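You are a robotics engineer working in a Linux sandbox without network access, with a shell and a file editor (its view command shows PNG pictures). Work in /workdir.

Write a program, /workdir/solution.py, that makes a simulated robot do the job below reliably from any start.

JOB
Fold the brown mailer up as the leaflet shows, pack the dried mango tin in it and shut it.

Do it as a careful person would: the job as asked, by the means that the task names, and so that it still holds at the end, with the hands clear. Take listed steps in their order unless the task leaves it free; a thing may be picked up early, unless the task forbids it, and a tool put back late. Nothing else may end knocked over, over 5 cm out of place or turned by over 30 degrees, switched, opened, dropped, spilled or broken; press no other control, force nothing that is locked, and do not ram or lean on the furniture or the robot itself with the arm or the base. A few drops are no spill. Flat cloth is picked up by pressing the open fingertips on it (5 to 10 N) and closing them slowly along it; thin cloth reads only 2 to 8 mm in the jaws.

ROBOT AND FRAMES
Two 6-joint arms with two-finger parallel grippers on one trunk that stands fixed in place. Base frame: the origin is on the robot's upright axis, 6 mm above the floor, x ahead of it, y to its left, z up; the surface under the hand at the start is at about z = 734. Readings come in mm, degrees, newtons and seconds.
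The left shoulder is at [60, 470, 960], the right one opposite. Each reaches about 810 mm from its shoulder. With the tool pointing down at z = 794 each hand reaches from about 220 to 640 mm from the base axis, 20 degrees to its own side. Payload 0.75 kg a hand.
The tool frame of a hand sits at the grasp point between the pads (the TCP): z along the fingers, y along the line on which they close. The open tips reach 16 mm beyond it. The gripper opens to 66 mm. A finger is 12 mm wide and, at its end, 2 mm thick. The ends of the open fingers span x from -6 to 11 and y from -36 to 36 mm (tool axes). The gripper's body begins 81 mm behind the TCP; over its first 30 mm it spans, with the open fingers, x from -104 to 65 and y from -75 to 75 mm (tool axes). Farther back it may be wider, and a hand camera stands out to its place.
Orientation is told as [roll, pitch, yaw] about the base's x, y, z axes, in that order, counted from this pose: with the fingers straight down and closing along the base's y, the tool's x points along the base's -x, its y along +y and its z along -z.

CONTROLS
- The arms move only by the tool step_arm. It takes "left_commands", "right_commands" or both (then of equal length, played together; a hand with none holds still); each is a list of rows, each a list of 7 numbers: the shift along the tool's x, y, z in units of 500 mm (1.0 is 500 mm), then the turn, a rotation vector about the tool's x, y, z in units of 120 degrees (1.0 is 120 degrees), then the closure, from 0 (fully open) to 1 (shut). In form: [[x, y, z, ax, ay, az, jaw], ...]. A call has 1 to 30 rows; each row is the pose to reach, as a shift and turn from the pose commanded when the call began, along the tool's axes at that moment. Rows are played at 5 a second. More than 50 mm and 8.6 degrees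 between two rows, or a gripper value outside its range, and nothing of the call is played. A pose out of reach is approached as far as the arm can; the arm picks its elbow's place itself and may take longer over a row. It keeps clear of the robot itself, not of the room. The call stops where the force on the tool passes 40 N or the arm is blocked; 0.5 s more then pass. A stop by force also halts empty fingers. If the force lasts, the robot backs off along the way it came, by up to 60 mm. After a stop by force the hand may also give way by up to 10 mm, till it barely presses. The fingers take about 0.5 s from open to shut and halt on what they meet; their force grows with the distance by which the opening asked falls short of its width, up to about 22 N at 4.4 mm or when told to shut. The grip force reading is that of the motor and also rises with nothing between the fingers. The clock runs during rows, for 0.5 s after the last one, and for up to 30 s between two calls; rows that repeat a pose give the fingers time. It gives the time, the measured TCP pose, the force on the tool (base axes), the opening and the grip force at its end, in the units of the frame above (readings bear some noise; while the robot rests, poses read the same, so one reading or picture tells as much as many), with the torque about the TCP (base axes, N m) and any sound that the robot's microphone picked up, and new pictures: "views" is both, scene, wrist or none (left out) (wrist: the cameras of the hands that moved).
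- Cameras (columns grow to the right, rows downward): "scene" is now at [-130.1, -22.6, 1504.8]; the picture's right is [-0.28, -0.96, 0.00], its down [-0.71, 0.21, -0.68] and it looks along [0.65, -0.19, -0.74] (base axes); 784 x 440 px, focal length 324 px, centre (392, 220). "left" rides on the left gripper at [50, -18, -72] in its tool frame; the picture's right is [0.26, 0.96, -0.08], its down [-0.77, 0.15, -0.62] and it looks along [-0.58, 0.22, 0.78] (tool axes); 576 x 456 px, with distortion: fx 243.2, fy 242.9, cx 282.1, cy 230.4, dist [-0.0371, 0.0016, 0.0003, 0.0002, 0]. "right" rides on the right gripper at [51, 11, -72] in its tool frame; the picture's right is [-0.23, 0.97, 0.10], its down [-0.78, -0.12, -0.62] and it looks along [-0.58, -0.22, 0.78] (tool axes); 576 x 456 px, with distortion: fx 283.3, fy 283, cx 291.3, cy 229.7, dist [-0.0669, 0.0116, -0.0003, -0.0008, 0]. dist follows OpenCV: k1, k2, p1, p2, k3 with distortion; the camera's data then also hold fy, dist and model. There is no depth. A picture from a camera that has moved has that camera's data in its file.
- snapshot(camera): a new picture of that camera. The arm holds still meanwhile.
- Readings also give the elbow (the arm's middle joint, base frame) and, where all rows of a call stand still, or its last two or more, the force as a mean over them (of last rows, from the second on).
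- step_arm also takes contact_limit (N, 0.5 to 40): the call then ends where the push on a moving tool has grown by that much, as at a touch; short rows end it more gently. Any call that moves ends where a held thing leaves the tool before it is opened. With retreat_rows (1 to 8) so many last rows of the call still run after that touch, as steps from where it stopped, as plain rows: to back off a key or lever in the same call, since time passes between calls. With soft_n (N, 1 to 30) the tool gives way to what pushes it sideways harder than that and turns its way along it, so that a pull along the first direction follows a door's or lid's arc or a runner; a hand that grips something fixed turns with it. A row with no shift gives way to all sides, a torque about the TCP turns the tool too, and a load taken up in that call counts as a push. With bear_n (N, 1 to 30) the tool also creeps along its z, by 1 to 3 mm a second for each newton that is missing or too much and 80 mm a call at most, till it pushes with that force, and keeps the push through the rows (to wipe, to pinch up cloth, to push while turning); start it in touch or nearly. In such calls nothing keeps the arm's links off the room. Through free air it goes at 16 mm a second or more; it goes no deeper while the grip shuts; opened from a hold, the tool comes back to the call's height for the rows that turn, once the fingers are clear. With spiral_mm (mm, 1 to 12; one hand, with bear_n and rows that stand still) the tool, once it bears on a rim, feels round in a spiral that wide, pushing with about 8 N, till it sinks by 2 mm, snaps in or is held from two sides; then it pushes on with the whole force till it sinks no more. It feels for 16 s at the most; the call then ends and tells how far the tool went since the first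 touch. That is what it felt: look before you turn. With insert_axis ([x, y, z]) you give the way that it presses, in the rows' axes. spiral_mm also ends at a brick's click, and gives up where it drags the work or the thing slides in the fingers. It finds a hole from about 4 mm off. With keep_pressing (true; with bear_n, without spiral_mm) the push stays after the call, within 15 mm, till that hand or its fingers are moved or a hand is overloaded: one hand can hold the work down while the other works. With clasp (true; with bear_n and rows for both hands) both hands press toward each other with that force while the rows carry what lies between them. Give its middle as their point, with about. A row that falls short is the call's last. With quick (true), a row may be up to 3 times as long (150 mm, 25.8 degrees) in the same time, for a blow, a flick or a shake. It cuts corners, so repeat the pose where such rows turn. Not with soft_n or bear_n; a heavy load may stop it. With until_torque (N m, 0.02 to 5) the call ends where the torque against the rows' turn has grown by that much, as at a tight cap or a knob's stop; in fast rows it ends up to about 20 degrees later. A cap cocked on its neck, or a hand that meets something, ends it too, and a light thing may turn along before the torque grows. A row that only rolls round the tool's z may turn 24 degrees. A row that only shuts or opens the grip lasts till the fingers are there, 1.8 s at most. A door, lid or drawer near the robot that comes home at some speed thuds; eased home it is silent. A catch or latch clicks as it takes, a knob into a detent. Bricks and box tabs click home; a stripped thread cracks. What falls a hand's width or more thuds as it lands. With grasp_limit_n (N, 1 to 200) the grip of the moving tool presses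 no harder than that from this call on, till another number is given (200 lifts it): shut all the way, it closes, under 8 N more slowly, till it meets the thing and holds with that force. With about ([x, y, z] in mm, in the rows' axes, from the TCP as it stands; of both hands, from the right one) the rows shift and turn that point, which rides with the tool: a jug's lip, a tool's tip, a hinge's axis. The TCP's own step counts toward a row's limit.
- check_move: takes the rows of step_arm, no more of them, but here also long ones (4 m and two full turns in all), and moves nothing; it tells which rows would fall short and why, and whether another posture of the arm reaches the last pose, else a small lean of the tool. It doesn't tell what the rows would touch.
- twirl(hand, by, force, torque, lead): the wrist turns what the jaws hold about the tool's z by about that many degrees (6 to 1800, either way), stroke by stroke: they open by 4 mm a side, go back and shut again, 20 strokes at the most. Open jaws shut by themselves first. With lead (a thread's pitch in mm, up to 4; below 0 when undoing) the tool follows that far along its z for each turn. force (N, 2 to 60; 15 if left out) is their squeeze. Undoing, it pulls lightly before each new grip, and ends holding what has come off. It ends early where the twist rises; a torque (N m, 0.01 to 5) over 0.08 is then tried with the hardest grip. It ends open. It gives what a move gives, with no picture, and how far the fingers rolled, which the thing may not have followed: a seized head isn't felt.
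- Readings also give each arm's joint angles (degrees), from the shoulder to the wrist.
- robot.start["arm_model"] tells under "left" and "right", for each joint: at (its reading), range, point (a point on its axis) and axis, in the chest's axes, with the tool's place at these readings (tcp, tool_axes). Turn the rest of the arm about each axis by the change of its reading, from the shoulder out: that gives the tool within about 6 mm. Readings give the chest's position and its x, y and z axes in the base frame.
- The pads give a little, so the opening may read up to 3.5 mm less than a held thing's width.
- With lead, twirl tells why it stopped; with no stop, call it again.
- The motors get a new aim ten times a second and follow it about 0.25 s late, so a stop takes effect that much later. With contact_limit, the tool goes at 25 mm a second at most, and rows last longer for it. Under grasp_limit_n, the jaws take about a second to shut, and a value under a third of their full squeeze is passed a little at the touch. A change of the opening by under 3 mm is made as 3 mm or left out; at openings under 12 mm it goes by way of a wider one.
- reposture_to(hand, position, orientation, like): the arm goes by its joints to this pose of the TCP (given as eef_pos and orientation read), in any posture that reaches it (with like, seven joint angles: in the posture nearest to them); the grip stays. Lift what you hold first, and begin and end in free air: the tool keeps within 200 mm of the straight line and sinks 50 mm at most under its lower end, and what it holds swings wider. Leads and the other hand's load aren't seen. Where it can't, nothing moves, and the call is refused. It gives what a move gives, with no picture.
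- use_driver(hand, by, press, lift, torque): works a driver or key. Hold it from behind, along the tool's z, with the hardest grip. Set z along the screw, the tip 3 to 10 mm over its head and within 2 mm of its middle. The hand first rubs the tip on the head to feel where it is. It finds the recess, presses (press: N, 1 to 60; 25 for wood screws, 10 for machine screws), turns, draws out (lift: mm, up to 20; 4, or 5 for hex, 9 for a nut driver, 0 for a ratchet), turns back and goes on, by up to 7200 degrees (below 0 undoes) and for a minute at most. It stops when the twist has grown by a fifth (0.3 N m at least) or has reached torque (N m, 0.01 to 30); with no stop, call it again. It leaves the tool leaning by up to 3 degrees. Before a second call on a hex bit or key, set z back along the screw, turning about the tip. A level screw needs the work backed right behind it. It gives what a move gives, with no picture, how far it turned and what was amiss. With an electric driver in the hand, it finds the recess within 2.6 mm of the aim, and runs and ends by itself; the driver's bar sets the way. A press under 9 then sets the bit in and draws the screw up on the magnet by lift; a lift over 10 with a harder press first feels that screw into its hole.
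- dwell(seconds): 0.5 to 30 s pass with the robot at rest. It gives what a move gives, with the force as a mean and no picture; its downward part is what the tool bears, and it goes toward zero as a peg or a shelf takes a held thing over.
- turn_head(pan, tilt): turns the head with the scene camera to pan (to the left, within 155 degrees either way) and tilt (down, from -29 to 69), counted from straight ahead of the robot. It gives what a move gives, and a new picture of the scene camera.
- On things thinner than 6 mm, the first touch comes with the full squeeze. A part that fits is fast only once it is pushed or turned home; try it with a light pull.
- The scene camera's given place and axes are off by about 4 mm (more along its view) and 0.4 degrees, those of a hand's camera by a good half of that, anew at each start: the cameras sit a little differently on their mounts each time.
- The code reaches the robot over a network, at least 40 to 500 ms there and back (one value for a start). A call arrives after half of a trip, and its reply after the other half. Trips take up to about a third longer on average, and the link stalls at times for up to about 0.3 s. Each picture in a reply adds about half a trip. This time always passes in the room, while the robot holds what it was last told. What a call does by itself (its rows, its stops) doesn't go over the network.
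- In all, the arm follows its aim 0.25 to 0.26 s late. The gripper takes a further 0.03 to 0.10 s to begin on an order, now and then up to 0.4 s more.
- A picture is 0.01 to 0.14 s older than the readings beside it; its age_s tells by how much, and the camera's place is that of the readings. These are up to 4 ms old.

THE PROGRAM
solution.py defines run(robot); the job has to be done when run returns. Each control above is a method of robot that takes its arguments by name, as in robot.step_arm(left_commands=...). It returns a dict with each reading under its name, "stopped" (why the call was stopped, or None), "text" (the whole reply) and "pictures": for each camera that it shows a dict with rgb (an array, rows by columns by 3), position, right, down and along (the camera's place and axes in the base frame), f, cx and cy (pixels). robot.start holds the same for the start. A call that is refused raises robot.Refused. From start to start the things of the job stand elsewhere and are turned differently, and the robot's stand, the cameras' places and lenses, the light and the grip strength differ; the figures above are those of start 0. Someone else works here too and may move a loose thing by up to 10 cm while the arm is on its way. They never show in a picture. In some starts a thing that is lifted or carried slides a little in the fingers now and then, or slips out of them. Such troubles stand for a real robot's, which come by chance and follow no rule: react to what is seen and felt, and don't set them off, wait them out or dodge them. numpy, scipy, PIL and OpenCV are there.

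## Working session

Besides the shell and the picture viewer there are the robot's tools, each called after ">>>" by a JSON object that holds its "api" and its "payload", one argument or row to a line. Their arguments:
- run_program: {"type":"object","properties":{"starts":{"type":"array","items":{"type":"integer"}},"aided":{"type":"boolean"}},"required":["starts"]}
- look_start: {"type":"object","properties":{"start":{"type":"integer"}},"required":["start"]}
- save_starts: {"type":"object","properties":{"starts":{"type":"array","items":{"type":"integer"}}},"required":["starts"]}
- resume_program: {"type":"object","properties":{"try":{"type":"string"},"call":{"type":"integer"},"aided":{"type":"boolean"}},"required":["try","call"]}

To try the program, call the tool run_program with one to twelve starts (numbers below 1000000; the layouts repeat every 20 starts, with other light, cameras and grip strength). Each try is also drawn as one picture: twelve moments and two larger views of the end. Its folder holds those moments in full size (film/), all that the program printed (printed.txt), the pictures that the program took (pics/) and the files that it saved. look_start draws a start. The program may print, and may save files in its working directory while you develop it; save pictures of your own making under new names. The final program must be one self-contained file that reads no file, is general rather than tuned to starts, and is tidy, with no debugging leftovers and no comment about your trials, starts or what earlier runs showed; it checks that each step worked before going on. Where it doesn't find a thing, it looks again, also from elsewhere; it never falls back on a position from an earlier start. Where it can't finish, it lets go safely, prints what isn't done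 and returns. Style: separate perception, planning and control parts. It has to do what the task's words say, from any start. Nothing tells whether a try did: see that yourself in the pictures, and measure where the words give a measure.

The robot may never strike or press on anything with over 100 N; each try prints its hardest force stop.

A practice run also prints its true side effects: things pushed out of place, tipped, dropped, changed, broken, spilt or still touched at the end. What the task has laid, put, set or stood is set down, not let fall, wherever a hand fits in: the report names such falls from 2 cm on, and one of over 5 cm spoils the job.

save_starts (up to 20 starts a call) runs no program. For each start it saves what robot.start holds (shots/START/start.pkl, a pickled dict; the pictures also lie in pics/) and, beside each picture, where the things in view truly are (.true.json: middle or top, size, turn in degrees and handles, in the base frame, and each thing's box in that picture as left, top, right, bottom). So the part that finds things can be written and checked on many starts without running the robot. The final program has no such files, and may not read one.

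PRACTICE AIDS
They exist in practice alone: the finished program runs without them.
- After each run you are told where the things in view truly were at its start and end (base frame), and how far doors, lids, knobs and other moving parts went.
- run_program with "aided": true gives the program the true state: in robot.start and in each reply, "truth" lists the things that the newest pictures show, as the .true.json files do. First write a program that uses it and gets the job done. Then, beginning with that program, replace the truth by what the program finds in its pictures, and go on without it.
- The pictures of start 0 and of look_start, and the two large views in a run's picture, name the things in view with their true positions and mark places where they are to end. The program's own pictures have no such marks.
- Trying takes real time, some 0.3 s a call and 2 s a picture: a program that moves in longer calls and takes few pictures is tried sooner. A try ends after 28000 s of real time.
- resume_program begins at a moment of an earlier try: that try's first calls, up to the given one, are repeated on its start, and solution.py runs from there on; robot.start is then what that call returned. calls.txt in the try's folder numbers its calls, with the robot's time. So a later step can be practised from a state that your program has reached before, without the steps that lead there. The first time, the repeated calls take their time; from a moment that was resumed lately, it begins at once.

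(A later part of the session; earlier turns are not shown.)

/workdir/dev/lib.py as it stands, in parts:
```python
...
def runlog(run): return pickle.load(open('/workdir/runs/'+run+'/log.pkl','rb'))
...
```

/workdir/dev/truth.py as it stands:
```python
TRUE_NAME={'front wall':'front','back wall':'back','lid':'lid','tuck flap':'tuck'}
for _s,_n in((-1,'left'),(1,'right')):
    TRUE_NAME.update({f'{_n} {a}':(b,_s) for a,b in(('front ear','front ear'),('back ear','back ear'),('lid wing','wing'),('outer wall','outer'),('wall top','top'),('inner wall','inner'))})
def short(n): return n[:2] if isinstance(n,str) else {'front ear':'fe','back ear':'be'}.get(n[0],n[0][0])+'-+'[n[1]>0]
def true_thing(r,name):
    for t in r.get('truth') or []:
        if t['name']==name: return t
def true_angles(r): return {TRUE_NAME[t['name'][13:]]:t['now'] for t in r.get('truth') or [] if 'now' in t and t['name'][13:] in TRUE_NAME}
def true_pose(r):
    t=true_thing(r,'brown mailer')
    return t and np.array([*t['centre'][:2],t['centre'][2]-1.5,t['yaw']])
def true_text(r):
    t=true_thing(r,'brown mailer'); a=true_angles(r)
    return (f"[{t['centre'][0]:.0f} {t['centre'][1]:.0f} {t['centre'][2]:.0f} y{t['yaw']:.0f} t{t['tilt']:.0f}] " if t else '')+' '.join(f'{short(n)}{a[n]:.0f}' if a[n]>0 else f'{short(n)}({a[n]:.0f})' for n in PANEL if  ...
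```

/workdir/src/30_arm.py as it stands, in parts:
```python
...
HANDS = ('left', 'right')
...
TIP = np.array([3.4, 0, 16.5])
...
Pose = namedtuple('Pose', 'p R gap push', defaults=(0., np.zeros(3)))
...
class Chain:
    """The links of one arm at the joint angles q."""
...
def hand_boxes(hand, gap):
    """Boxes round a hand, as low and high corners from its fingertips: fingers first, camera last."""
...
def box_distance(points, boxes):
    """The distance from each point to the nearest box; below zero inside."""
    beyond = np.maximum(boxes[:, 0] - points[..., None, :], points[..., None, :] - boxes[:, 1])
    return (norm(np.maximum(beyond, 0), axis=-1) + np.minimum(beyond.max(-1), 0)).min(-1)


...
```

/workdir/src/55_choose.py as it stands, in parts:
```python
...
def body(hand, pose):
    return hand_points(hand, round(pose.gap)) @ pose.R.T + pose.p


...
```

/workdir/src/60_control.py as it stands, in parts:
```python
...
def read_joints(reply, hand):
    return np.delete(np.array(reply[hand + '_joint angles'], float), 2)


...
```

```bash
cd /workdir; python3 - <<'E'
exec(open('/workdir/dev/lib.py').read())
np.set_printoptions(precision=1)
L=runlog('035_start0')
for n in (48,49,60,61,62): print(n,L[n]['time']-L[n-1]['time'],len(L[n]['call'][1]['right_commands']),L[n]['right_eef_pos'],L[n]['right_wrist_force'],L[n-1]['state'][1]['right']['sent'][0])
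print(L[61]['text'][:900]); print([k for k in L[61] if k not in L[49]],[k for k in L[60] if k not in L[49]]); print(L[60]['text'][:200],'...',L[60]['text'][-200:])
print(np.array(L[61]['call'][1]['right_commands'])*[500,500,500,120,120,120,1])
E
```

```text
48 3.700000000000003 13 [447.6, -124.0, 771.8] [-7.2, -6.5, 14.0] [ 447.  -127.3  757.9]
49 1.6000000000000085 4 [452.6, -137.3, 780.4] [5.5, 3.7, -4.6] [ 455.2 -140.2  788.5]
60 2.1000000000000227 14 [453.0, -118.3, 765.8] [1.3, 2.7, 4.8] [ 441.3 -117.3  751.2]
61 1.799999999999983 5 [441.3, -103.7, 784.5] [6.1, 4.8, -5.6] [ 453.6 -126.9  785. ]
62 1.0999999999999943 1 [441.3, -103.8, 784.5] [6.2, 3.6, -4.2] [ 453.6 -126.9  785. ]
time: 133.1
left_eef_pos: [422.4, -8.4, 743.4]
left_orientation: [-37.9, -1.4, -0.7]
left_wrist_force: [0.1, 2.4, 20.5]
left_torque: [-0.13, 0.21, -0.13]
left_width: 0.0
left_grasp_force: 17.7
left_joint angles: [44.6, 53.0, 0.0, 76.8, 53.0, 32.6, 2.0]
left_elbow: [255.7, 276.3, 1093.2]
right_eef_pos: [441.3, -103.7, 784.5]
right_orientation: [34.6, -0.5, 9.5]
right_wrist_force: [6.1, 4.8, -5.6]
right_torque: [0.03, -0.11, -0.15]
right_width: 66.0
right_grasp_force: 0.1
right_joint angles: [32.5, 41.8, 0.0, 88.7, 47.5, 44.9, -10.5]
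right_elbow: [265.9, -339.3, 1144.0]
right joints allow a turn about the tool's z of: [180.0, -160.0]
chest position: [-0.2, 0.1, 959.9]
chest axes: [[1.0, 0.0, 0.0003], [0.0, 1.0, -0.0001], [-0.0003, 0.0001, 1.0]]
head pan, tilt: [0.0, 52.1]
[] ['right hand out of reach, approached as far as the arm can']
time: 131.3
left_eef_pos: [422.4, -8.5, 743.4]
left_orientation: [-37.9, -1.4, -0.7]
left_wrist_force: [1.1, 1.6, 21.0]
left_torque: [-0.13, 0.18, -0.11]
left_width: 0.0
left_grasp_force: 17.4
left_jo ...  joints allow a turn about the tool's z of: [180.0, -160.0]
chest position: [-0.2, 0.1, 959.9]
chest axes: [[1.0, 0.0, 0.0004], [0.0, 1.0, -0.0002], [-0.0004, 0.0002, 1.0]]
head pan, tilt: [0.0, 52.1]
[[ -8.4  16.9 -17.9  -1.1  -1.7  -0.9   0. ]
 [-10.4  21.4 -22.9  -1.3  -2.1  -1.1   0. ]
 [-11.7  25.4 -27.6  -1.5  -2.4  -1.3   0. ]
 [ -9.   15.5 -30.7  -1.5  -2.   -1.    0. ]
 [ -9.2   8.8 -35.   -1.5  -2.   -1.    0. ]]
```

```bash
cd /workdir; python3 - <<'E'
exec(open('/workdir/dev/lib.py').read())
np.set_printoptions(precision=1)
L=runlog('035_start0')
print([l for l in L[60]['text'].split('\n') if 'reach' in l])
print(np.array(L[60]['call'][1]['right_commands'])[:3]*[500,500,500,120,120,120,1])
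for n in (52,53,58,59,63,64):
    D=L[n-1]['state'][1]; out=[]
    for kind in 'sent','meas':
        P={h:Pose(D[h]['sent'][0]+D[h]['sent'][1]@TIP,D[h]['sent'][1],D[h]['gap']) if kind=='sent' else Pose(Chain(h,read_joints(L[n],h)).tip,Chain(h,read_joints(L[n],h)).R,L[n][h+'_width']) for h in HANDS}
        out.append(box_distance((body('left',P['left'])-P['right'].p)@P['right'].R,hand_boxes('right',round(P['right'].gap))).min().round())
    print(n,out,[k for k in L[n] if 'reach' in k])
print([n for n in L if any('reach' in k for k in L[n])])
E
```

```text
["right hand out of reach, approached as far as the arm can: row 1 (row 1: the arm can't take that pose from this posture; short by 0.0 mm and 3.0 degrees)"]
[[  0.   -0.   -0.    0.    0.    0.    0. ]
 [ -7.4  -7.4 -22.6  -0.1  -1.3  -0.3   0. ]
 [-13.9 -20.6 -34.8  -0.1  -2.2   0.5   0. ]]
52 [np.float64(45.0), np.float64(66.0)] []
53 [np.float64(37.0), np.float64(66.0)] []
58 [np.float64(45.0), np.float64(66.0)] []
59 [np.float64(54.0), np.float64(75.0)] []
63 [np.float64(68.0), np.float64(32.0)] []
64 [np.float64(29.0), np.float64(8.0)] []
[60]
```

```bash
cd /workdir; ls src dev; wc -l src/*; cat src/10_base.py src/20_mailer.py src/30_arm.py
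```

```text
dev:
base0.py
camu.py
crop.py
ctl0.py
exp0.py
fits.pkl
harness.py
kin0.py
last.sh
lib.py
meanimg.py
mk.sh
model0.py
mont.py
outline.py
st.py
sub.py
survey.py
t1.py
t10.py
t11.py
t12.py
t2.py
t3.py
t4.py
t5.py
t6.py
t7.py
t8.py
t9.py
truth.py

src:
10_base.py
20_mailer.py
30_arm.py
40_belief.py
45_find.py
47_eyes.py
50_plan.py
55_choose.py
60_control.py
70_job.py
   72 src/10_base.py
  152 src/20_mailer.py
   91 src/30_arm.py
  310 src/40_belief.py
  201 src/45_find.py
   47 src/47_eyes.py
   73 src/50_plan.py
  182 src/55_choose.py
  152 src/60_control.py
  196 src/70_job.py
 1476 total
"""Fold the mailer, pack the tin and shut the lid.  Units: mm, degrees, newtons.

Parts: models (mailer, arm), perception, planning, control, and the job itself.
"""
import re
from collections import namedtuple
from functools import lru_cache
from itertools import product

import cv2
import numpy as np
from scipy.spatial.transform import Rotation

X, Y, Z = np.eye(3)
RAD = np.pi / 180
norm = np.linalg.norm


def sin(angle):
    return np.sin(np.radians(angle))


def cos(angle):
    return np.cos(np.radians(angle))


def atan2(y, x):
    return np.degrees(np.arctan2(y, x))


def acos(value):
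    return np.degrees(np.arccos(np.clip(value, -1, 1)))


def wrap(angle, period=360):
    return (angle + period / 2) % period - period / 2


def unit(vector):
    return vector / np.maximum(norm(vector, axis=-1, keepdims=True), 1e-9)


def dot(a, b):
    return (a * b).sum(-1)


def turn(vector):
    """Rotation matrices of rotation vectors."""
    vector = np.asarray(vector, float)
    return Rotation.from_rotvec(vector.reshape(-1, 3) * RAD).as_matrix().reshape(vector.shape + (3,))


def about(axis, angle):
    return turn(np.multiply.outer(angle, axis))


def turn_between(first, second):
    return Rotation.from_matrix(second @ first.T).as_rotvec() / RAD


def apply(matrix, vector):
    return (matrix @ np.asarray(vector, float)[..., None])[..., 0]


def grid(*axes):
    return np.stack(np.meshgrid(*axes, indexing='ij'), -1).reshape(-1, len(axes)).astype(float)


class Setback(Exception):
    """A step did not go as planned; it may be tried again."""


# ======================================================================================
# Model of the mailer.  Its frame: origin on the table under the middle of the floor,
# u along the front wall, v toward the lid.  Side -1 is at negative u, side +1 opposite.
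# ======================================================================================
CARD = 3.0
Panel = namedtuple('Panel', 'parent pivot out outline')


def rectangle(u0, u1, v0, v1):
    return [(u0, v0), (u1, v0), (u1, v1), (u0, v1)]


def mirrored(outline, su=1, sv=1):
    return [(su * u, sv * v) for u, v in outline[::su * sv]]


def cut_pattern():
    """The panels of the flat blank, each with its crease and its outline, parents first."""
    notch = [(0.1, -100), (5.5, -101.5), (9.5, -105.5), (11, -111.3), (87.4, -111.3), (87.4, -56.5)]
    tuck = [(75, 219), (74.6, 246), (72.6, 253.7), (68.7, 259.3), (63, 263.2), (54.5, 266.3)]
    ear = [(87.4, 59.6), (135.5, 59.6), (139.5, 64), (139.5, 93), (113, 106.5), (87.4, 108.5)]
    wing = [(79.5, 113), (89, 116), (99, 123.5), (107, 132.5), (114.5, 143.5), (123, 159), (123, 197),
            (79.5, 213)]
    inner = [(202, 18.7), (205, 21.2), (205, 39), (202, 41.4), (202, 51.3), (150.7, 54.2)]
    rows = [('floor', None, 0, Y, rectangle(-90.7, 90.7, -56.5, 56.5)),
            ('front', 'floor', 56.5, -Y, notch + mirrored(notch, -1)),
            ('back', 'floor', 56.5, Y, rectangle(-87.4, 87.4, 56.5, 109.5)),
            ('lid', 'back', 109.5, Y, rectangle(-79.5, 79.5, 109.5, 219)),
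            ('tuck', 'lid', 219, Y, tuck + mirrored(tuck, -1))]
    for s in (-1, 1):
        rows += [(('front ear', s), 'front', 87.4, s * X, mirrored(ear, s, -1)),
                 (('back ear', s), 'back', 87.4, s * X, mirrored(ear, s)),
                 (('wing', s), 'lid', 79.5, s * X, mirrored(wing, s)),
                 (('outer', s), 'floor', 90.7, s * X, mirrored(rectangle(90.7, 143.8, -57.8, 57.8), s)),
                 (('top', s), ('outer', s), 143.8, s * X, mirrored(rectangle(143.8, 150.7, -53.9, 53.9), s)),
                 (('inner', s), ('top', s), 150.7, s * X, mirrored(mirrored(inner, 1, -1) + inner, s))]
    index = {row[0]: k for k, row in enumerate(rows)}
    return index, [Panel(index.get(parent), out * reach + Z * CARD / 2, out, np.array(outline, float))
                   for _, parent, reach, out, outline in rows]


PANEL, PANELS = cut_pattern()
N_MAILER = 3 + len(PANELS)
SLOTS = [np.array(mirrored(rectangle(81.2, 85.8, 18.2, 42), su, sv)[::-1]) for su in (-1, 1) for sv in (-1, 1)]
SHEET_ORIGIN, SHEET_SCALE = np.array([-220, -130]), 4


def draw_sheet():
    sheet = np.full((420 * SHEET_SCALE, 440 * SHEET_SCALE), 255, np.uint8)
    for k, outline in [(k, panel.outline) for k, panel in enumerate(PANELS)] + [(255, slot) for slot in SLOTS]:
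        cv2.fillPoly(sheet, [np.int32(np.round((outline - SHEET_ORIGIN) * SHEET_SCALE))], k)
    return sheet


SHEET = draw_sheet()


def panel_at(points):
    """Which panel lies at these places of the flat blank (255: none)."""
    cell = np.clip((points[..., :2] - SHEET_ORIGIN) * SHEET_SCALE + .5, 0, np.array(SHEET.shape[::-1]) - 1)
    return SHEET[cell[..., 1].astype(int), cell[..., 0].astype(int)]


def sample_edges(spacing=5):
    """Points along all outlines: their panel, their place on the blank and their outward normal."""
    rows = []
    for k, outline in [(k, panel.outline) for k, panel in enumerate(PANELS)] + [(0, slot) for slot in SLOTS]:
        for a, b in zip(outline, np.roll(outline, -1, 0)):
            count, (du, dv) = int(norm(b - a) / spacing), unit(b - a)
            rows += [(k, *(a + (b - a) * (i + .5) / count), CARD / 2, dv, -du, 0) for i in range(count)]
    rows = np.array(rows)
    return rows[:, 0].astype(int), rows[:, 1:4], rows[:, 4:]


def sample_faces(spacing=12):
    points = grid(np.arange(-198, 199, spacing), np.arange(-106, 265, spacing), [CARD / 2])
    points = points[panel_at(points) < 255]
    return panel_at(points).astype(int), points


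def lineage():
    """[i, k] tells whether the crease of panel k moves panel i."""
    moved = np.eye(len(PANELS), dtype=bool)
    for k, panel in enumerate(PANELS[1:], 1):
        moved[k] |= moved[panel.parent]
    return moved


EDGE_PANEL, EDGE_POINT, EDGE_NORMAL = sample_edges()
FACE_PANEL, FACE_POINT = sample_faces()
MOVED_BY = lineage()
PIVOTS = np.array([panel.pivot for panel in PANELS])
AXES = np.cross([panel.out for panel in PANELS], Z)


def crease(name):
    """Where a crease's angle is kept in a mailer's state."""
    return 3 + PANEL[name]


class Mailer:
    """The mailer in one state: x, y, table height, yaw, then the angles of all creases."""

    def __init__(self, state):
        self.state = state = np.array(state[:N_MAILER], float)
        self.origin, self.yaw = state[:3], state[3]
        bends = turn(AXES * state[3:, None])
        self.R, self.t = np.empty_like(bends), np.empty_like(PIVOTS)
        self.R[0], self.t[0] = about(Z, self.yaw), self.origin
        for k, panel in enumerate(PANELS[1:], 1):
            self.R[k] = self.R[panel.parent] @ bends[k]
            self.t[k] = self.t[panel.parent] + (self.R[panel.parent] - self.R[k]) @ panel.pivot
        self.axes = self.R[0]

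    def __getitem__(self, name):
        return self.state[crease(name)]

    def bent(self, angles):
        state = self.state.copy()
        for name, angle in angles.items():
            state[crease(name)] = angle
        return Mailer(state)

    def placed(self, x, y, yaw):
        return Mailer(np.r_[x, y, self.state[2], yaw, self.state[4:]])

    def unplaced(self):
        return Mailer(np.r_[0, 0, 0, 0, self.state[4:]])

    def locate(self, panels, points):
        """Where places of the flat blank are now."""
        return apply(self.R[panels], points) + self.t[panels]

    def world(self, points):
        return np.asarray(points, float) @ self.axes.T + self.origin

    def local(self, points):
        return (points - self.origin) @ self.axes

    def surface(self):
        return np.vstack([self.locate(FACE_PANEL, FACE_POINT), self.locate(EDGE_PANEL, EDGE_POINT)[::2]])

    def cast(self, eye, rays):
        """The distance and the panel of the first card that each ray meets."""
        starts = np.einsum('kji,kj->ki', self.R, eye - self.t)[:, None]
        ways = rays @ self.R
        depth = (CARD / 2 - starts[..., 2]) / np.where(abs(ways[..., 2]) < 1e-6, 1e-6, ways[..., 2])
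        hit = panel_at(starts + depth[..., None] * ways) == np.arange(len(PANELS))[:, None]
        depth = np.where(hit & (depth > 0), depth, np.inf)
        return depth.min(0), depth.argmin(0)


# ======================================================================================
# Model of the arms
# ======================================================================================
HANDS = ('left', 'right')
OTHER = {'left': 'right', 'right': 'left'}
SIDE = {'left': 1, 'right': -1}
SHOULDER = {hand: np.array([60.1, 470 * SIDE[hand], 959.9]) for hand in HANDS}
UPPER_ARM, FOREARM, HAND_LENGTH = np.array([60., 0, 300]), 300., 199.7
JOINT_LOW, JOINT_HIGH = np.array([-175, -104, 2, -175, -105, -175]), np.array([175, 70, 178, 175, 126, 175])
TIP = np.array([3.4, 0, 16.5])
OPEN = 66.
DECK = np.array([[[-300, -600, 840], [155, 600, 895]]], float)

Pose = namedtuple('Pose', 'p R gap push', defaults=(0., np.zeros(3)))
Pose.__doc__ = 'A hand: the point between its fingertips, its axes, its opening, the force it exerts.'


class Chain:
    """The links of one arm at the joint angles q."""

    def __init__(self, hand, q):
        s = -SIDE[hand]
        steps = turn([s * q[0] * Z, q[1] * Y, q[2] * Y, s * q[3] * Z, q[4] * Y, s * q[5] * Z])
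        frames = [steps[0]]
        for step in steps[1:]:
            frames.append(frames[-1] @ step)
        self.upper, self.fore, self.R = frames[1], frames[2], frames[5]
        self.elbow = SHOULDER[hand] + self.upper @ UPPER_ARM
        self.wrist = self.elbow + self.fore[:, 2] * FOREARM
        self.tcp = self.wrist + self.R[:, 2] * HAND_LENGTH
        self.tip = self.tcp + self.R @ TIP
        self.axes = apply(np.array(frames), [s * Z, Y, Y, s * Z, Y, s * Z])
        joints = np.array([SHOULDER[hand]] * 2 + [self.elbow] + [self.wrist] * 3)
        self.levers = np.cross(self.axes, self.tip - joints)


def solve_joints(hand, tip, R):
    """Joint angles for fingertip poses, and how far each is from the end of the arm's reach."""
    s, upper, crank = -SIDE[hand], norm(UPPER_ARM), atan2(UPPER_ARM[0], UPPER_ARM[2])
    wrist = tip - R @ (TIP + Z * HAND_LENGTH) - SHOULDER[hand]
    span = norm(wrist, axis=-1)
    waist, slope = atan2(wrist[..., 1], wrist[..., 0]), acos(wrist[..., 2] / span)
    near = acos((upper ** 2 + span ** 2 - FOREARM ** 2) / (2 * upper * span))
    far = acos((FOREARM ** 2 + span ** 2 - upper ** 2) / (2 * FOREARM * span))
    W = np.swapaxes(about(Z, waist) @ about(Y, slope + far), -1, -2) @ R
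    q = [s * waist, slope - near - crank, near + far + crank, s * atan2(W[..., 1, 2], W[..., 0, 2]),
         acos(W[..., 2, 2]), s * atan2(W[..., 2, 1], -W[..., 2, 0])]
    return np.stack(q, -1), upper + FOREARM - span


def flipped_wrist(q):
    return wrap(q * [1, 1, 1, 1, -1, 1] + [0, 0, 0, 180, 0, 180])


@lru_cache(maxsize=512)
def hand_boxes(hand, gap):
    """Boxes round a hand, as low and high corners from its fingertips: fingers first, camera last."""
    slices = [(-8, 8, 9, -16, 0), (-15, 12, 16, -32, -16), (-22, 18, 22, -50, -32), (-30, 26, 25, -96, -50)]
    boxes = [[(x0, min(s * gap / 2, s * (gap / 2 + thick)), z0), (x1, max(s * gap / 2, s * (gap / 2 + thick)), z1)]
             for x0, x1, thick, z0, z1 in slices for s in (-1, 1)]
    eye = -15 * SIDE[hand]
    boxes += [[(-26, -76, -128), (24, 76, -94)], [(-44, -22, -165), (22, 22, -96)],
              [(-32, -32, -250), (30, 32, -160)], [(-108, -23, -158), (-44, 23, -102)],
              [(24, eye - 20, -118), (66, eye + 20, -82)]]
    return np.array(boxes, float)


@lru_cache(maxsize=512)
def hand_points(hand, gap):
    """Points on the outside of a hand, from its fingertips: 32 on the fingers, then the body."""
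    rings = [(-5, 5, 2, 0), (-13, 10, 11, -22), (-21, 17, 22, -47), (-30, 26, 25, -73)]
    fingers = [(x, s * (gap / 2 + y), z)
               for x0, x1, thick, z in rings for s in (-1, 1) for x in (x0, x1) for y in (0, thick)]
    body = [grid(*(np.linspace(a, b, int((b - a) / 30) + 2) for a, b in zip(*box)))
            for box in hand_boxes(hand, gap)[8:]]
    return np.vstack([fingers] + body)


def box_distance(points, boxes):
    """The distance from each point to the nearest box; below zero inside."""
    beyond = np.maximum(boxes[:, 0] - points[..., None, :], points[..., None, :] - boxes[:, 1])
    return (norm(np.maximum(beyond, 0), axis=-1) + np.minimum(beyond.max(-1), 0)).min(-1)


def box_hides(eye, points, boxes):
    """Whether any box lies between the eye and each point."""
    way = (points - eye)[:, None, None] + 1e-9
    cuts = (boxes - eye) / way
    return (np.maximum(cuts.min(2).max(-1), 0) < np.minimum(cuts.max(2).min(-1), 1)).any(1)
```

```bash
cd /workdir; cat src/40_belief.py src/47_eyes.py
```

```text
# ======================================================================================
# Perception: one Gaussian belief over the mailer and the errors of arms and cameras
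# ======================================================================================
FIELD_NODES = grid([220, 400, 580], [-100, 80, 260, 440], [740, 920, 1100])
N_TOOL = 15 + 3 * len(FIELD_NODES) + 6


def error_basis(hand, q):
    """How the true fingertip pose differs from the read one: a known part, and a matrix for the unknowns."""
    chain = Chain(hand, q)
    by_joint = np.hstack([chain.levers * RAD, chain.axes]).T
    shift = np.eye(6)[:, :3]
    by_stand = np.hstack([np.cross(np.eye(3), chain.tip - SHOULDER[hand]) * RAD, np.eye(3)]).T
    by_length = shift @ np.stack([chain.upper[:, 2], chain.fore[:, 2], chain.R[:, 2]], 1)
    field = unit(np.exp(-(norm(chain.tip * [1, SIDE[hand], 1] - FIELD_NODES, axis=1) / 200) ** 2))
    basis = np.hstack([by_joint * [.4, .15, .15, 1.6, 1.6, 2.5], by_stand * .15, by_length * 2, shift * 3,
                       np.kron(shift, field) * 2.8, np.diag([.9, .9, .9, .3, .3, .3])])
    wrist_load = -np.cross(chain.axes[4], chain.R @ [-.059, 0, .76])[2]
    return -.45 * wrist_load * by_joint[:, 4], basis


class Belief:
    def __init__(self):
        sizes = [('mailer', N_MAILER), ('scene', 6)] + [(hand, N_TOOL) for hand in HANDS]
        sizes += [((hand, 'mount'), 6) for hand in HANDS]
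        ends = np.cumsum([size for _, size in sizes])
        self.part = {name: np.arange(end - size, end) for (name, size), end in zip(sizes, ends)}
        self.x, self.P = np.zeros(ends[-1]), np.eye(ends[-1])
        self.last_tip = {hand: np.zeros(3) for hand in HANDS}
        self.site = self.tin = None

    @property
    def mailer(self):
        return Mailer(self.x)

    def doubt(self, name):
        return np.sqrt(self.P[crease(name), crease(name)])

    def reset(self, index, value, spread):
        self.x[index] = value
        self.P[index, :] = self.P[:, index] = 0
        self.P[index, index] = np.square(spread)

    def expect(self, angles, spread):
        """These creases have been worked on and should now stand about so."""
        self.reset([crease(name) for name in angles], list(angles.values()), spread)

    def loosen(self, shift, yaw):
        """The mailer may have slid by about this much."""
        self.P[[0, 1, 3], [0, 1, 3]] += np.square([shift, shift, yaw])

    def arm_error(self, hand, q):
        known, basis = error_basis(hand, q)
        return known + basis @ self.x[self.part[hand]]

    def true_pose(self, hand, q):
        chain, error = Chain(hand, q), self.arm_error(hand, q)
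        return chain.tip + error[:3], turn(error[3:]) @ chain.R

    def arrive(self, hand, q):
        """The part of an arm's error that holds only nearby fades as the hand travels."""
        tip, local = Chain(hand, q).tip, self.part[hand][-6:]
        kept = .9 * np.exp(-.5 * (norm(tip - self.last_tip[hand]) / 60) ** 2)
        self.last_tip[hand] = tip
        self.x[local] *= kept
        self.P[local, :] *= kept
        self.P[:, local] *= kept
        self.P[local, local] += 1 - kept ** 2

    def camera_error(self, name, position, q):
        """The shift and turn of a camera as a known part plus a matrix times x, and the point of turning."""
        matrix = np.zeros((6, len(self.x)))
        if name == 'scene':
            matrix[:, self.part[name]] = np.diag([5, 5, 5, .45, .45, .45])
            return np.zeros(6), matrix, position
        chain = Chain(name, q)
        known, matrix[:, self.part[name]] = error_basis(name, q)
        lever = np.cross(chain.R.T, chain.tip - position).T * RAD
        matrix[:, self.part[name, 'mount']] = np.block([[chain.R * 2.6, lever * .25], [0 * chain.R, chain.R * .25]])
        return known, matrix, chain.tip

    def absorb(self, H, information, pull):
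        """Take in a measurement of H @ x, given by its information matrix and the pull of its residuals."""
        PH = self.P @ H.T
        gain = PH @ np.linalg.inv(np.eye(len(H)) + information @ H @ PH)
        self.x += gain @ pull
        self.P -= gain @ information @ PH.T
        self.P = (self.P + self.P.T) / 2

    def touch(self, hand, q, height):
        """The fingertips are known to be this high over the table."""
        self.arrive(hand, q)
        H = np.zeros((1, len(self.x)))
        H[0, 2], H[0, self.part[hand]] = -1, error_basis(hand, q)[1][2]
        miss = height - (self.true_pose(hand, q)[0][2] - self.x[2])
        self.absorb(H, np.eye(1), np.array([miss]))


def sample(image, pixels):
    pixels = np.clip(pixels, -9, 9999).astype(np.float32).reshape((-1,) + pixels.shape[-2:])
    return cv2.remap(image, pixels[..., 0], pixels[..., 1], cv2.INTER_LINEAR, borderMode=cv2.BORDER_REPLICATE)


def slopes(image, blur):
    image = cv2.GaussianBlur(image, (0, 0), blur)
    return np.dstack([cv2.Sobel(image, -1, 1, 0), cv2.Sobel(image, -1, 0, 1)]) / 8


class View:
    """One picture, its camera as the belief corrects it, and what of the robot may be in the way."""

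    def __init__(self, name, reply, belief):
        self.name, self.data = name, reply['pictures'][name]
        self.rgb = self.data['rgb'].astype(np.float32)
        self.size = np.array(self.rgb.shape[1::-1])
        self.white = np.percentile(self.rgb[::4, ::4, :2].mean(2), 97)
        self.logs = logs = np.log(self.rgb + .15 * self.white)
        self.fields = {}
        self.redness, self.lightness = logs[..., 0] - logs[..., 1], logs[..., :2].mean(2)
        joints = {hand: read_joints(reply, hand) for hand in HANDS}
        self.known, self.matrix, self.pivot = belief.camera_error(name, np.array(self.data['position']),
                                                                  joints.get(name))
        self.correct(self.known + self.matrix @ belief.x)
        self.solids = [(np.zeros(3), np.eye(3), DECK)]
        if belief.tin is not None:
            self.solids.append((np.r_[belief.tin[:2], belief.x[2]], about(Z, belief.tin[2]), TIN_BOX))
        for hand, q in joints.items():
            boxes, chain = hand_boxes(hand, reply[hand + '_width']), Chain(hand, q)
            boxes = boxes[:8] + [[-2], [2]] if hand == name else boxes + [[-4], [4]]
            self.solids.append((*belief.true_pose(hand, q), boxes))
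            if hand != name:
                self.solids.append((chain.elbow, chain.fore, np.array([[[-35, -45, -30], [35, 45, 300]]])))

    def correct(self, error):
        R = turn(error[3:])
        self.eye = self.pivot + R @ (self.data['position'] - self.pivot) + error[:3]
        self.axes = R @ np.stack([self.data[key] for key in ('right', 'down', 'along')], 1)

    def project(self, points):
        data, local = self.data, (points - self.eye) @ self.axes
        depth = np.maximum(local[..., 2], .5 * norm(local[..., :2], axis=-1) + 1e-6)
        x, y = local[..., 0] / depth, local[..., 1] / depth
        k1, k2, p1, p2, k3 = data.get('dist', np.zeros(5))
        r = x * x + y * y
        swell = 1 + r * (k1 + r * (k2 + r * k3)) + 2 * (p1 * y + p2 * x)
        return np.stack([(x * swell + p2 * r) * data['f'] + data['cx'],
                         (y * swell + p1 * r) * data.get('fy', data['f']) + data['cy']], -1)

    def inside(self, pixels):
        return ((pixels > 3) & (pixels < self.size - 4)).all(-1)

    def sees(self, points):
        seen = self.inside(self.project(points))
        for p, R, boxes in self.solids:
            seen[seen] = ~box_hides((self.eye - p) @ R, (points[seen] - p) @ R, boxes)
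        return seen

    def edge_strength(self, pixels, normals, rim, blur, contrast=1):
        """0 to 1: a fall in redness across the mailer's rim, a change in lightness across its other edges."""
        if blur not in self.fields:
            self.fields[blur] = np.dstack([slopes(self.redness, blur) / -.10, slopes(self.lightness, blur) / .15])
            self.fields[blur] *= 2.5 * np.hypot(blur, 1)
        field = sample(self.fields[blur], pixels).reshape(pixels.shape[:-1] + (4,))
        slope = np.where(rim[..., None], field[..., :2], field[..., 2:])
        across = dot(slope, normals)
        across = np.where(rim, np.maximum(across, 0), abs(across))
        return np.tanh(across / contrast) * (across ** 2 / (dot(slope, slope) + 1e-6)) ** 2 * self.inside(pixels)


class Edges:
    """The edges of the mailer that one view should show."""

    def __init__(self, view, mailer, chosen=slice(None)):
        panels = EDGE_PANEL[chosen]
        points, faces = mailer.locate(panels, EDGE_POINT[chosen]), mailer.R[panels][:, :, 2]
        outward = apply(mailer.R[panels], EDGE_NORMAL[chosen])
        along, rays = np.cross(faces, outward), unit(points - view.eye)
        aside = unit(np.cross(along, rays))
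        aside *= np.sign(dot(aside, outward))[:, None]
        points = points + faces * np.sign(dot(faces, aside))[:, None] * CARD / 2
        seen = view.sees(points) & (abs(dot(along, rays)) < .95)
        panels, points, along, aside, faces = (part[seen] for part in (panels, points, along, aside, faces))
        distance = norm(points - view.eye, axis=1)
        pixel = distance[:, None] / view.data['f']
        near, behind = mailer.cast(view.eye, unit(points + aside * .5 - view.eye))
        far, _ = mailer.cast(view.eye, unit(points + aside * (1.5 + 2 * pixel) - view.eye))
        rim = np.isinf(near) & np.isinf(far)
        step = np.isfinite(near) & (near > distance - 5) & (abs(dot(mailer.R[behind][:, :, 2], faces)) < .9)
        keep = rim | step
        self.panels, self.points, self.rim = panels[keep], points[keep], rim[keep]
        self.pixels = view.project(self.points)
        flow = view.project(self.points[:, None] + np.eye(3)) - self.pixels[:, None]
        self.normals = unit(np.einsum('ni,nij->nj', along[keep], flow))[:, ::-1] * [1, -1]
        self.normals *= np.sign(dot(self.normals, np.einsum('ni,nij->nj', aside[keep], flow)))[:, None]
        self.gain = apply(flow, self.normals)

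    def jacobian(self, view, mailer):
        """How far each edge moves across itself, in pixels, with the mailer's state and the camera's error."""
        every = np.arange(len(PANELS))
        axes, pivots = apply(mailer.R, AXES), mailer.locate(every, PIVOTS)
        axes[0] = Z
        bends = dot(np.cross(axes, self.points[:, None] - pivots), self.gain[:, None]) * MOVED_BY[self.panels]
        return (np.hstack([self.gain, bends * RAD]),
                -np.hstack([self.gain, np.cross(self.points - view.pivot, self.gain) * RAD]))

    def search(self, view, reach):
        """For each edge, where across it the picture's three best edges within reach lie, and their strength."""
        steps = np.arange(-reach.max() - 1, reach.max() + 1.1, .5 if reach.max() < 9 else 1)
        pixels = self.pixels[:, None] + steps[:, None] * self.normals[:, None]
        strength = view.edge_strength(pixels, self.normals[:, None], self.rim[:, None], 1.)
        a, b, c = strength[:, :-2], strength[:, 1:-1], strength[:, 2:]
        places = steps[1:-1] + (steps[1] - steps[0]) * np.clip(.5 * (a - c) / np.minimum(a - 2 * b + c, -1e-9), -1, 1)
        peaks = b * ((b >= a) & (b > c) & (b > .3) & (abs(places) <= reach[:, None]))
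        best = np.argsort(-peaks, 1)[:, :3]
        return np.take_along_axis(places, best, 1), np.take_along_axis(peaks, best, 1)


class Fit:
    """Brings the mailer's state and the cameras' errors into line with the pictures of one moment."""

    def __init__(self, belief, views):
        self.belief, self.views = belief, views
        self.H = np.vstack([np.eye(len(belief.x))[:N_MAILER]] + [view.matrix for view in views])
        self.consult()
        self.y = self.prior.copy()
        self.information, self.quality = np.zeros_like(self.spread), 0.

    def consult(self):
        """Take the prior from the belief; panels beyond a vaguely known crease are left out of the fit."""
        belief = self.belief
        self.prior = self.H @ belief.x + np.concatenate([np.zeros(N_MAILER)] + [view.known for view in self.views])
        self.spread = self.H @ belief.P @ self.H.T
        self.vague = [name for name in list(PANEL)[1:] if belief.doubt(name) > 5]
        self.chosen = ~MOVED_BY[:, [PANEL[name] for name in self.vague]].any(1)[EDGE_PANEL]

    def arrange(self):
        for view, error in zip(self.views, self.y[N_MAILER:].reshape(-1, 6)):
            view.correct(error)
        return Mailer(self.y)

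    def slide(self, shifts, yaws, blur, views):
        """Move the mailer to the best of a grid of places."""
        mailer, moves = self.arrange(), grid(shifts, shifts, [0])
        scores = np.zeros((len(yaws), len(moves)))
        for view, (k, yaw) in product(views, enumerate(yaws)):
            edges = Edges(view, mailer.placed(*mailer.origin[:2], mailer.yaw + yaw), np.flatnonzero(self.chosen)[::2])
            rim = edges.rim
            if rim.any():
                pixels = view.project(edges.points[rim] + moves[:, None])
                width = max(1., round(blur * np.median(norm(edges.gain[rim], axis=1))))
                scores[k] += (view.edge_strength(pixels, edges.normals[rim], rim[rim], width) - .15).sum(1)
        k, i = np.unravel_index(scores.argmax(), scores.shape)
        self.y[:4] += np.r_[moves[i], yaws[k]]
        return scores[k, i]

    def scan(self, name, angles):
        """Set one crease to the angle at which the pictures show its panel's edges best."""
        mailer, scores = self.arrange(), np.zeros(len(angles))
        for view, (k, angle) in product(self.views, enumerate(angles)):
            edges = Edges(view, mailer.bent({name: angle}), EDGE_PANEL == PANEL[name])
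            if len(edges.points):
                scores[k] += (edges.search(view, 1 + norm(edges.gain, axis=1))[1][:, 0] - .3).sum()
        self.y[crease(name)] = angles[scores.argmax()]
        return scores

    def refine(self, scales=(1, .6, .35, .2, .1, 0, 0)):
        stiffness = np.linalg.inv(self.spread)
        for scale in scales:
            mailer, parts = self.arrange(), []
            for k, view in enumerate(self.views):
                edges = Edges(view, mailer, self.chosen)
                if len(edges.points):
                    J = np.zeros((len(edges.points), len(self.y)))
                    J[:, :N_MAILER], J[:, N_MAILER + 6 * k:N_MAILER + 6 * k + 6] = edges.jacobian(view, mailer)
                    noise = np.hypot(.4, np.where(edges.rim, .4, 1.) * norm(edges.gain, axis=1))
                    slack = scale * np.minimum(np.sqrt(dot(J @ self.spread, J)), 16)
                    parts.append((J, noise, slack, edges.rim, edges.panels,
                                  *edges.search(view, 2.5 * (slack + noise) + 1)))
            if not parts:
                return
            J, noise, slack, rim, panels, places, strength = (np.concatenate(part) for part in zip(*parts))
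            step, rows = np.zeros(len(self.y)), np.arange(len(J))
            for narrowing in (1.5, 1, .7, .5, .4):
                width = 1.5 * noise + narrowing * slack
                fitness = strength / (1 + ((places - (J @ step)[:, None]) / width[:, None]) ** 2) ** 2
                pick = fitness.argmax(1)
                weight = fitness[rows, pick] * np.where(rim, .25, .1) / (noise ** 2 + (.1 * slack) ** 2)
                self.information = (J.T * weight) @ J
                step = np.linalg.solve(self.information + stiffness,
                                       (J.T * weight) @ places[rows, pick] - stiffness @ (self.y - self.prior))
            self.y += step
        found = fitness[rows, pick] > .12
        self.quality = found[rim].sum() / (rim.sum() + 5)
        self.support = {name: (found[panels == k].sum(), (panels == k).sum()) for name, k in PANEL.items()}
        self.arrange()

    def measure_creases(self):
        for name in self.vague:
            reach = 2.5 * self.belief.doubt(name)
            angles = self.y[crease(name)] + np.arange(-reach, reach + 1, 2.)
            self.scan(name, angles[(angles > (-70 if name == 'lid' else -3)) & (angles < 112)])
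            self.belief.expect({name: self.y[crease(name)]}, 2.5)
        self.consult()
        self.refine((.5, .2, 0, 0))

    def commit(self):
        pull = (self.information + np.linalg.inv(self.spread)) @ (self.y - self.prior)
        self.belief.absorb(self.H, self.information, pull)


class Eyes:
    """Keeps the belief up to date from the pictures of all three cameras."""

    def __init__(self, belief):
        self.belief = belief

    def views(self, reply):
        for hand in HANDS:
            self.belief.arrive(hand, read_joints(reply, hand))
        return [View(name, reply, self.belief) for name in ('scene',) + HANDS]

    def survey(self, reply):
        """Find the flat blank, the table, the leaflet and the tin with nothing known before."""
        belief, views = self.belief, self.views(reply)
        x, y, yaw = find_blank(views[0], TABLE_HEIGHT)
        creases = np.zeros(N_MAILER - 4)
        belief.reset(belief.part['mailer'], np.r_[x, y, TABLE_HEIGHT, yaw, creases], np.r_[12, 10, 14, 3, creases + .3])
        for chosen in (views[:1], views):
            fit = Fit(belief, chosen)
            fit.refine()
            if fit.quality < .45:
                raise Setback('the flat mailer is not to be seen')
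            fit.commit()
        belief.site = Site(views, belief.mailer)
        belief.tin = find_tin(views, belief.x[2], belief.site.free)

    def track(self, reply):
        """Find the mailer again, near where it was or else farther off, and measure the creases in doubt."""
        belief, views = self.belief, self.views(reply)
        fit = Fit(belief, views)
        fit.refine()
        for reach, yaw, step in ((30, 12, 3), (120, 42, 6)):
            if fit.quality > .6:
                break
            belief.loosen(reach / 2, yaw / 2)
            other = Fit(belief, views)
            other.slide(np.arange(-reach, reach + 1, step), np.arange(-yaw, yaw + 1, step / 2), step * .6, views)
            other.refine((.6, .35, .2, .1, 0, 0))
            fit = other
        if fit.quality < .45:
            raise Setback('the mailer is not where it should be')
        if fit.vague:
            fit.measure_creases()
        fit.commit()
        return fit
```

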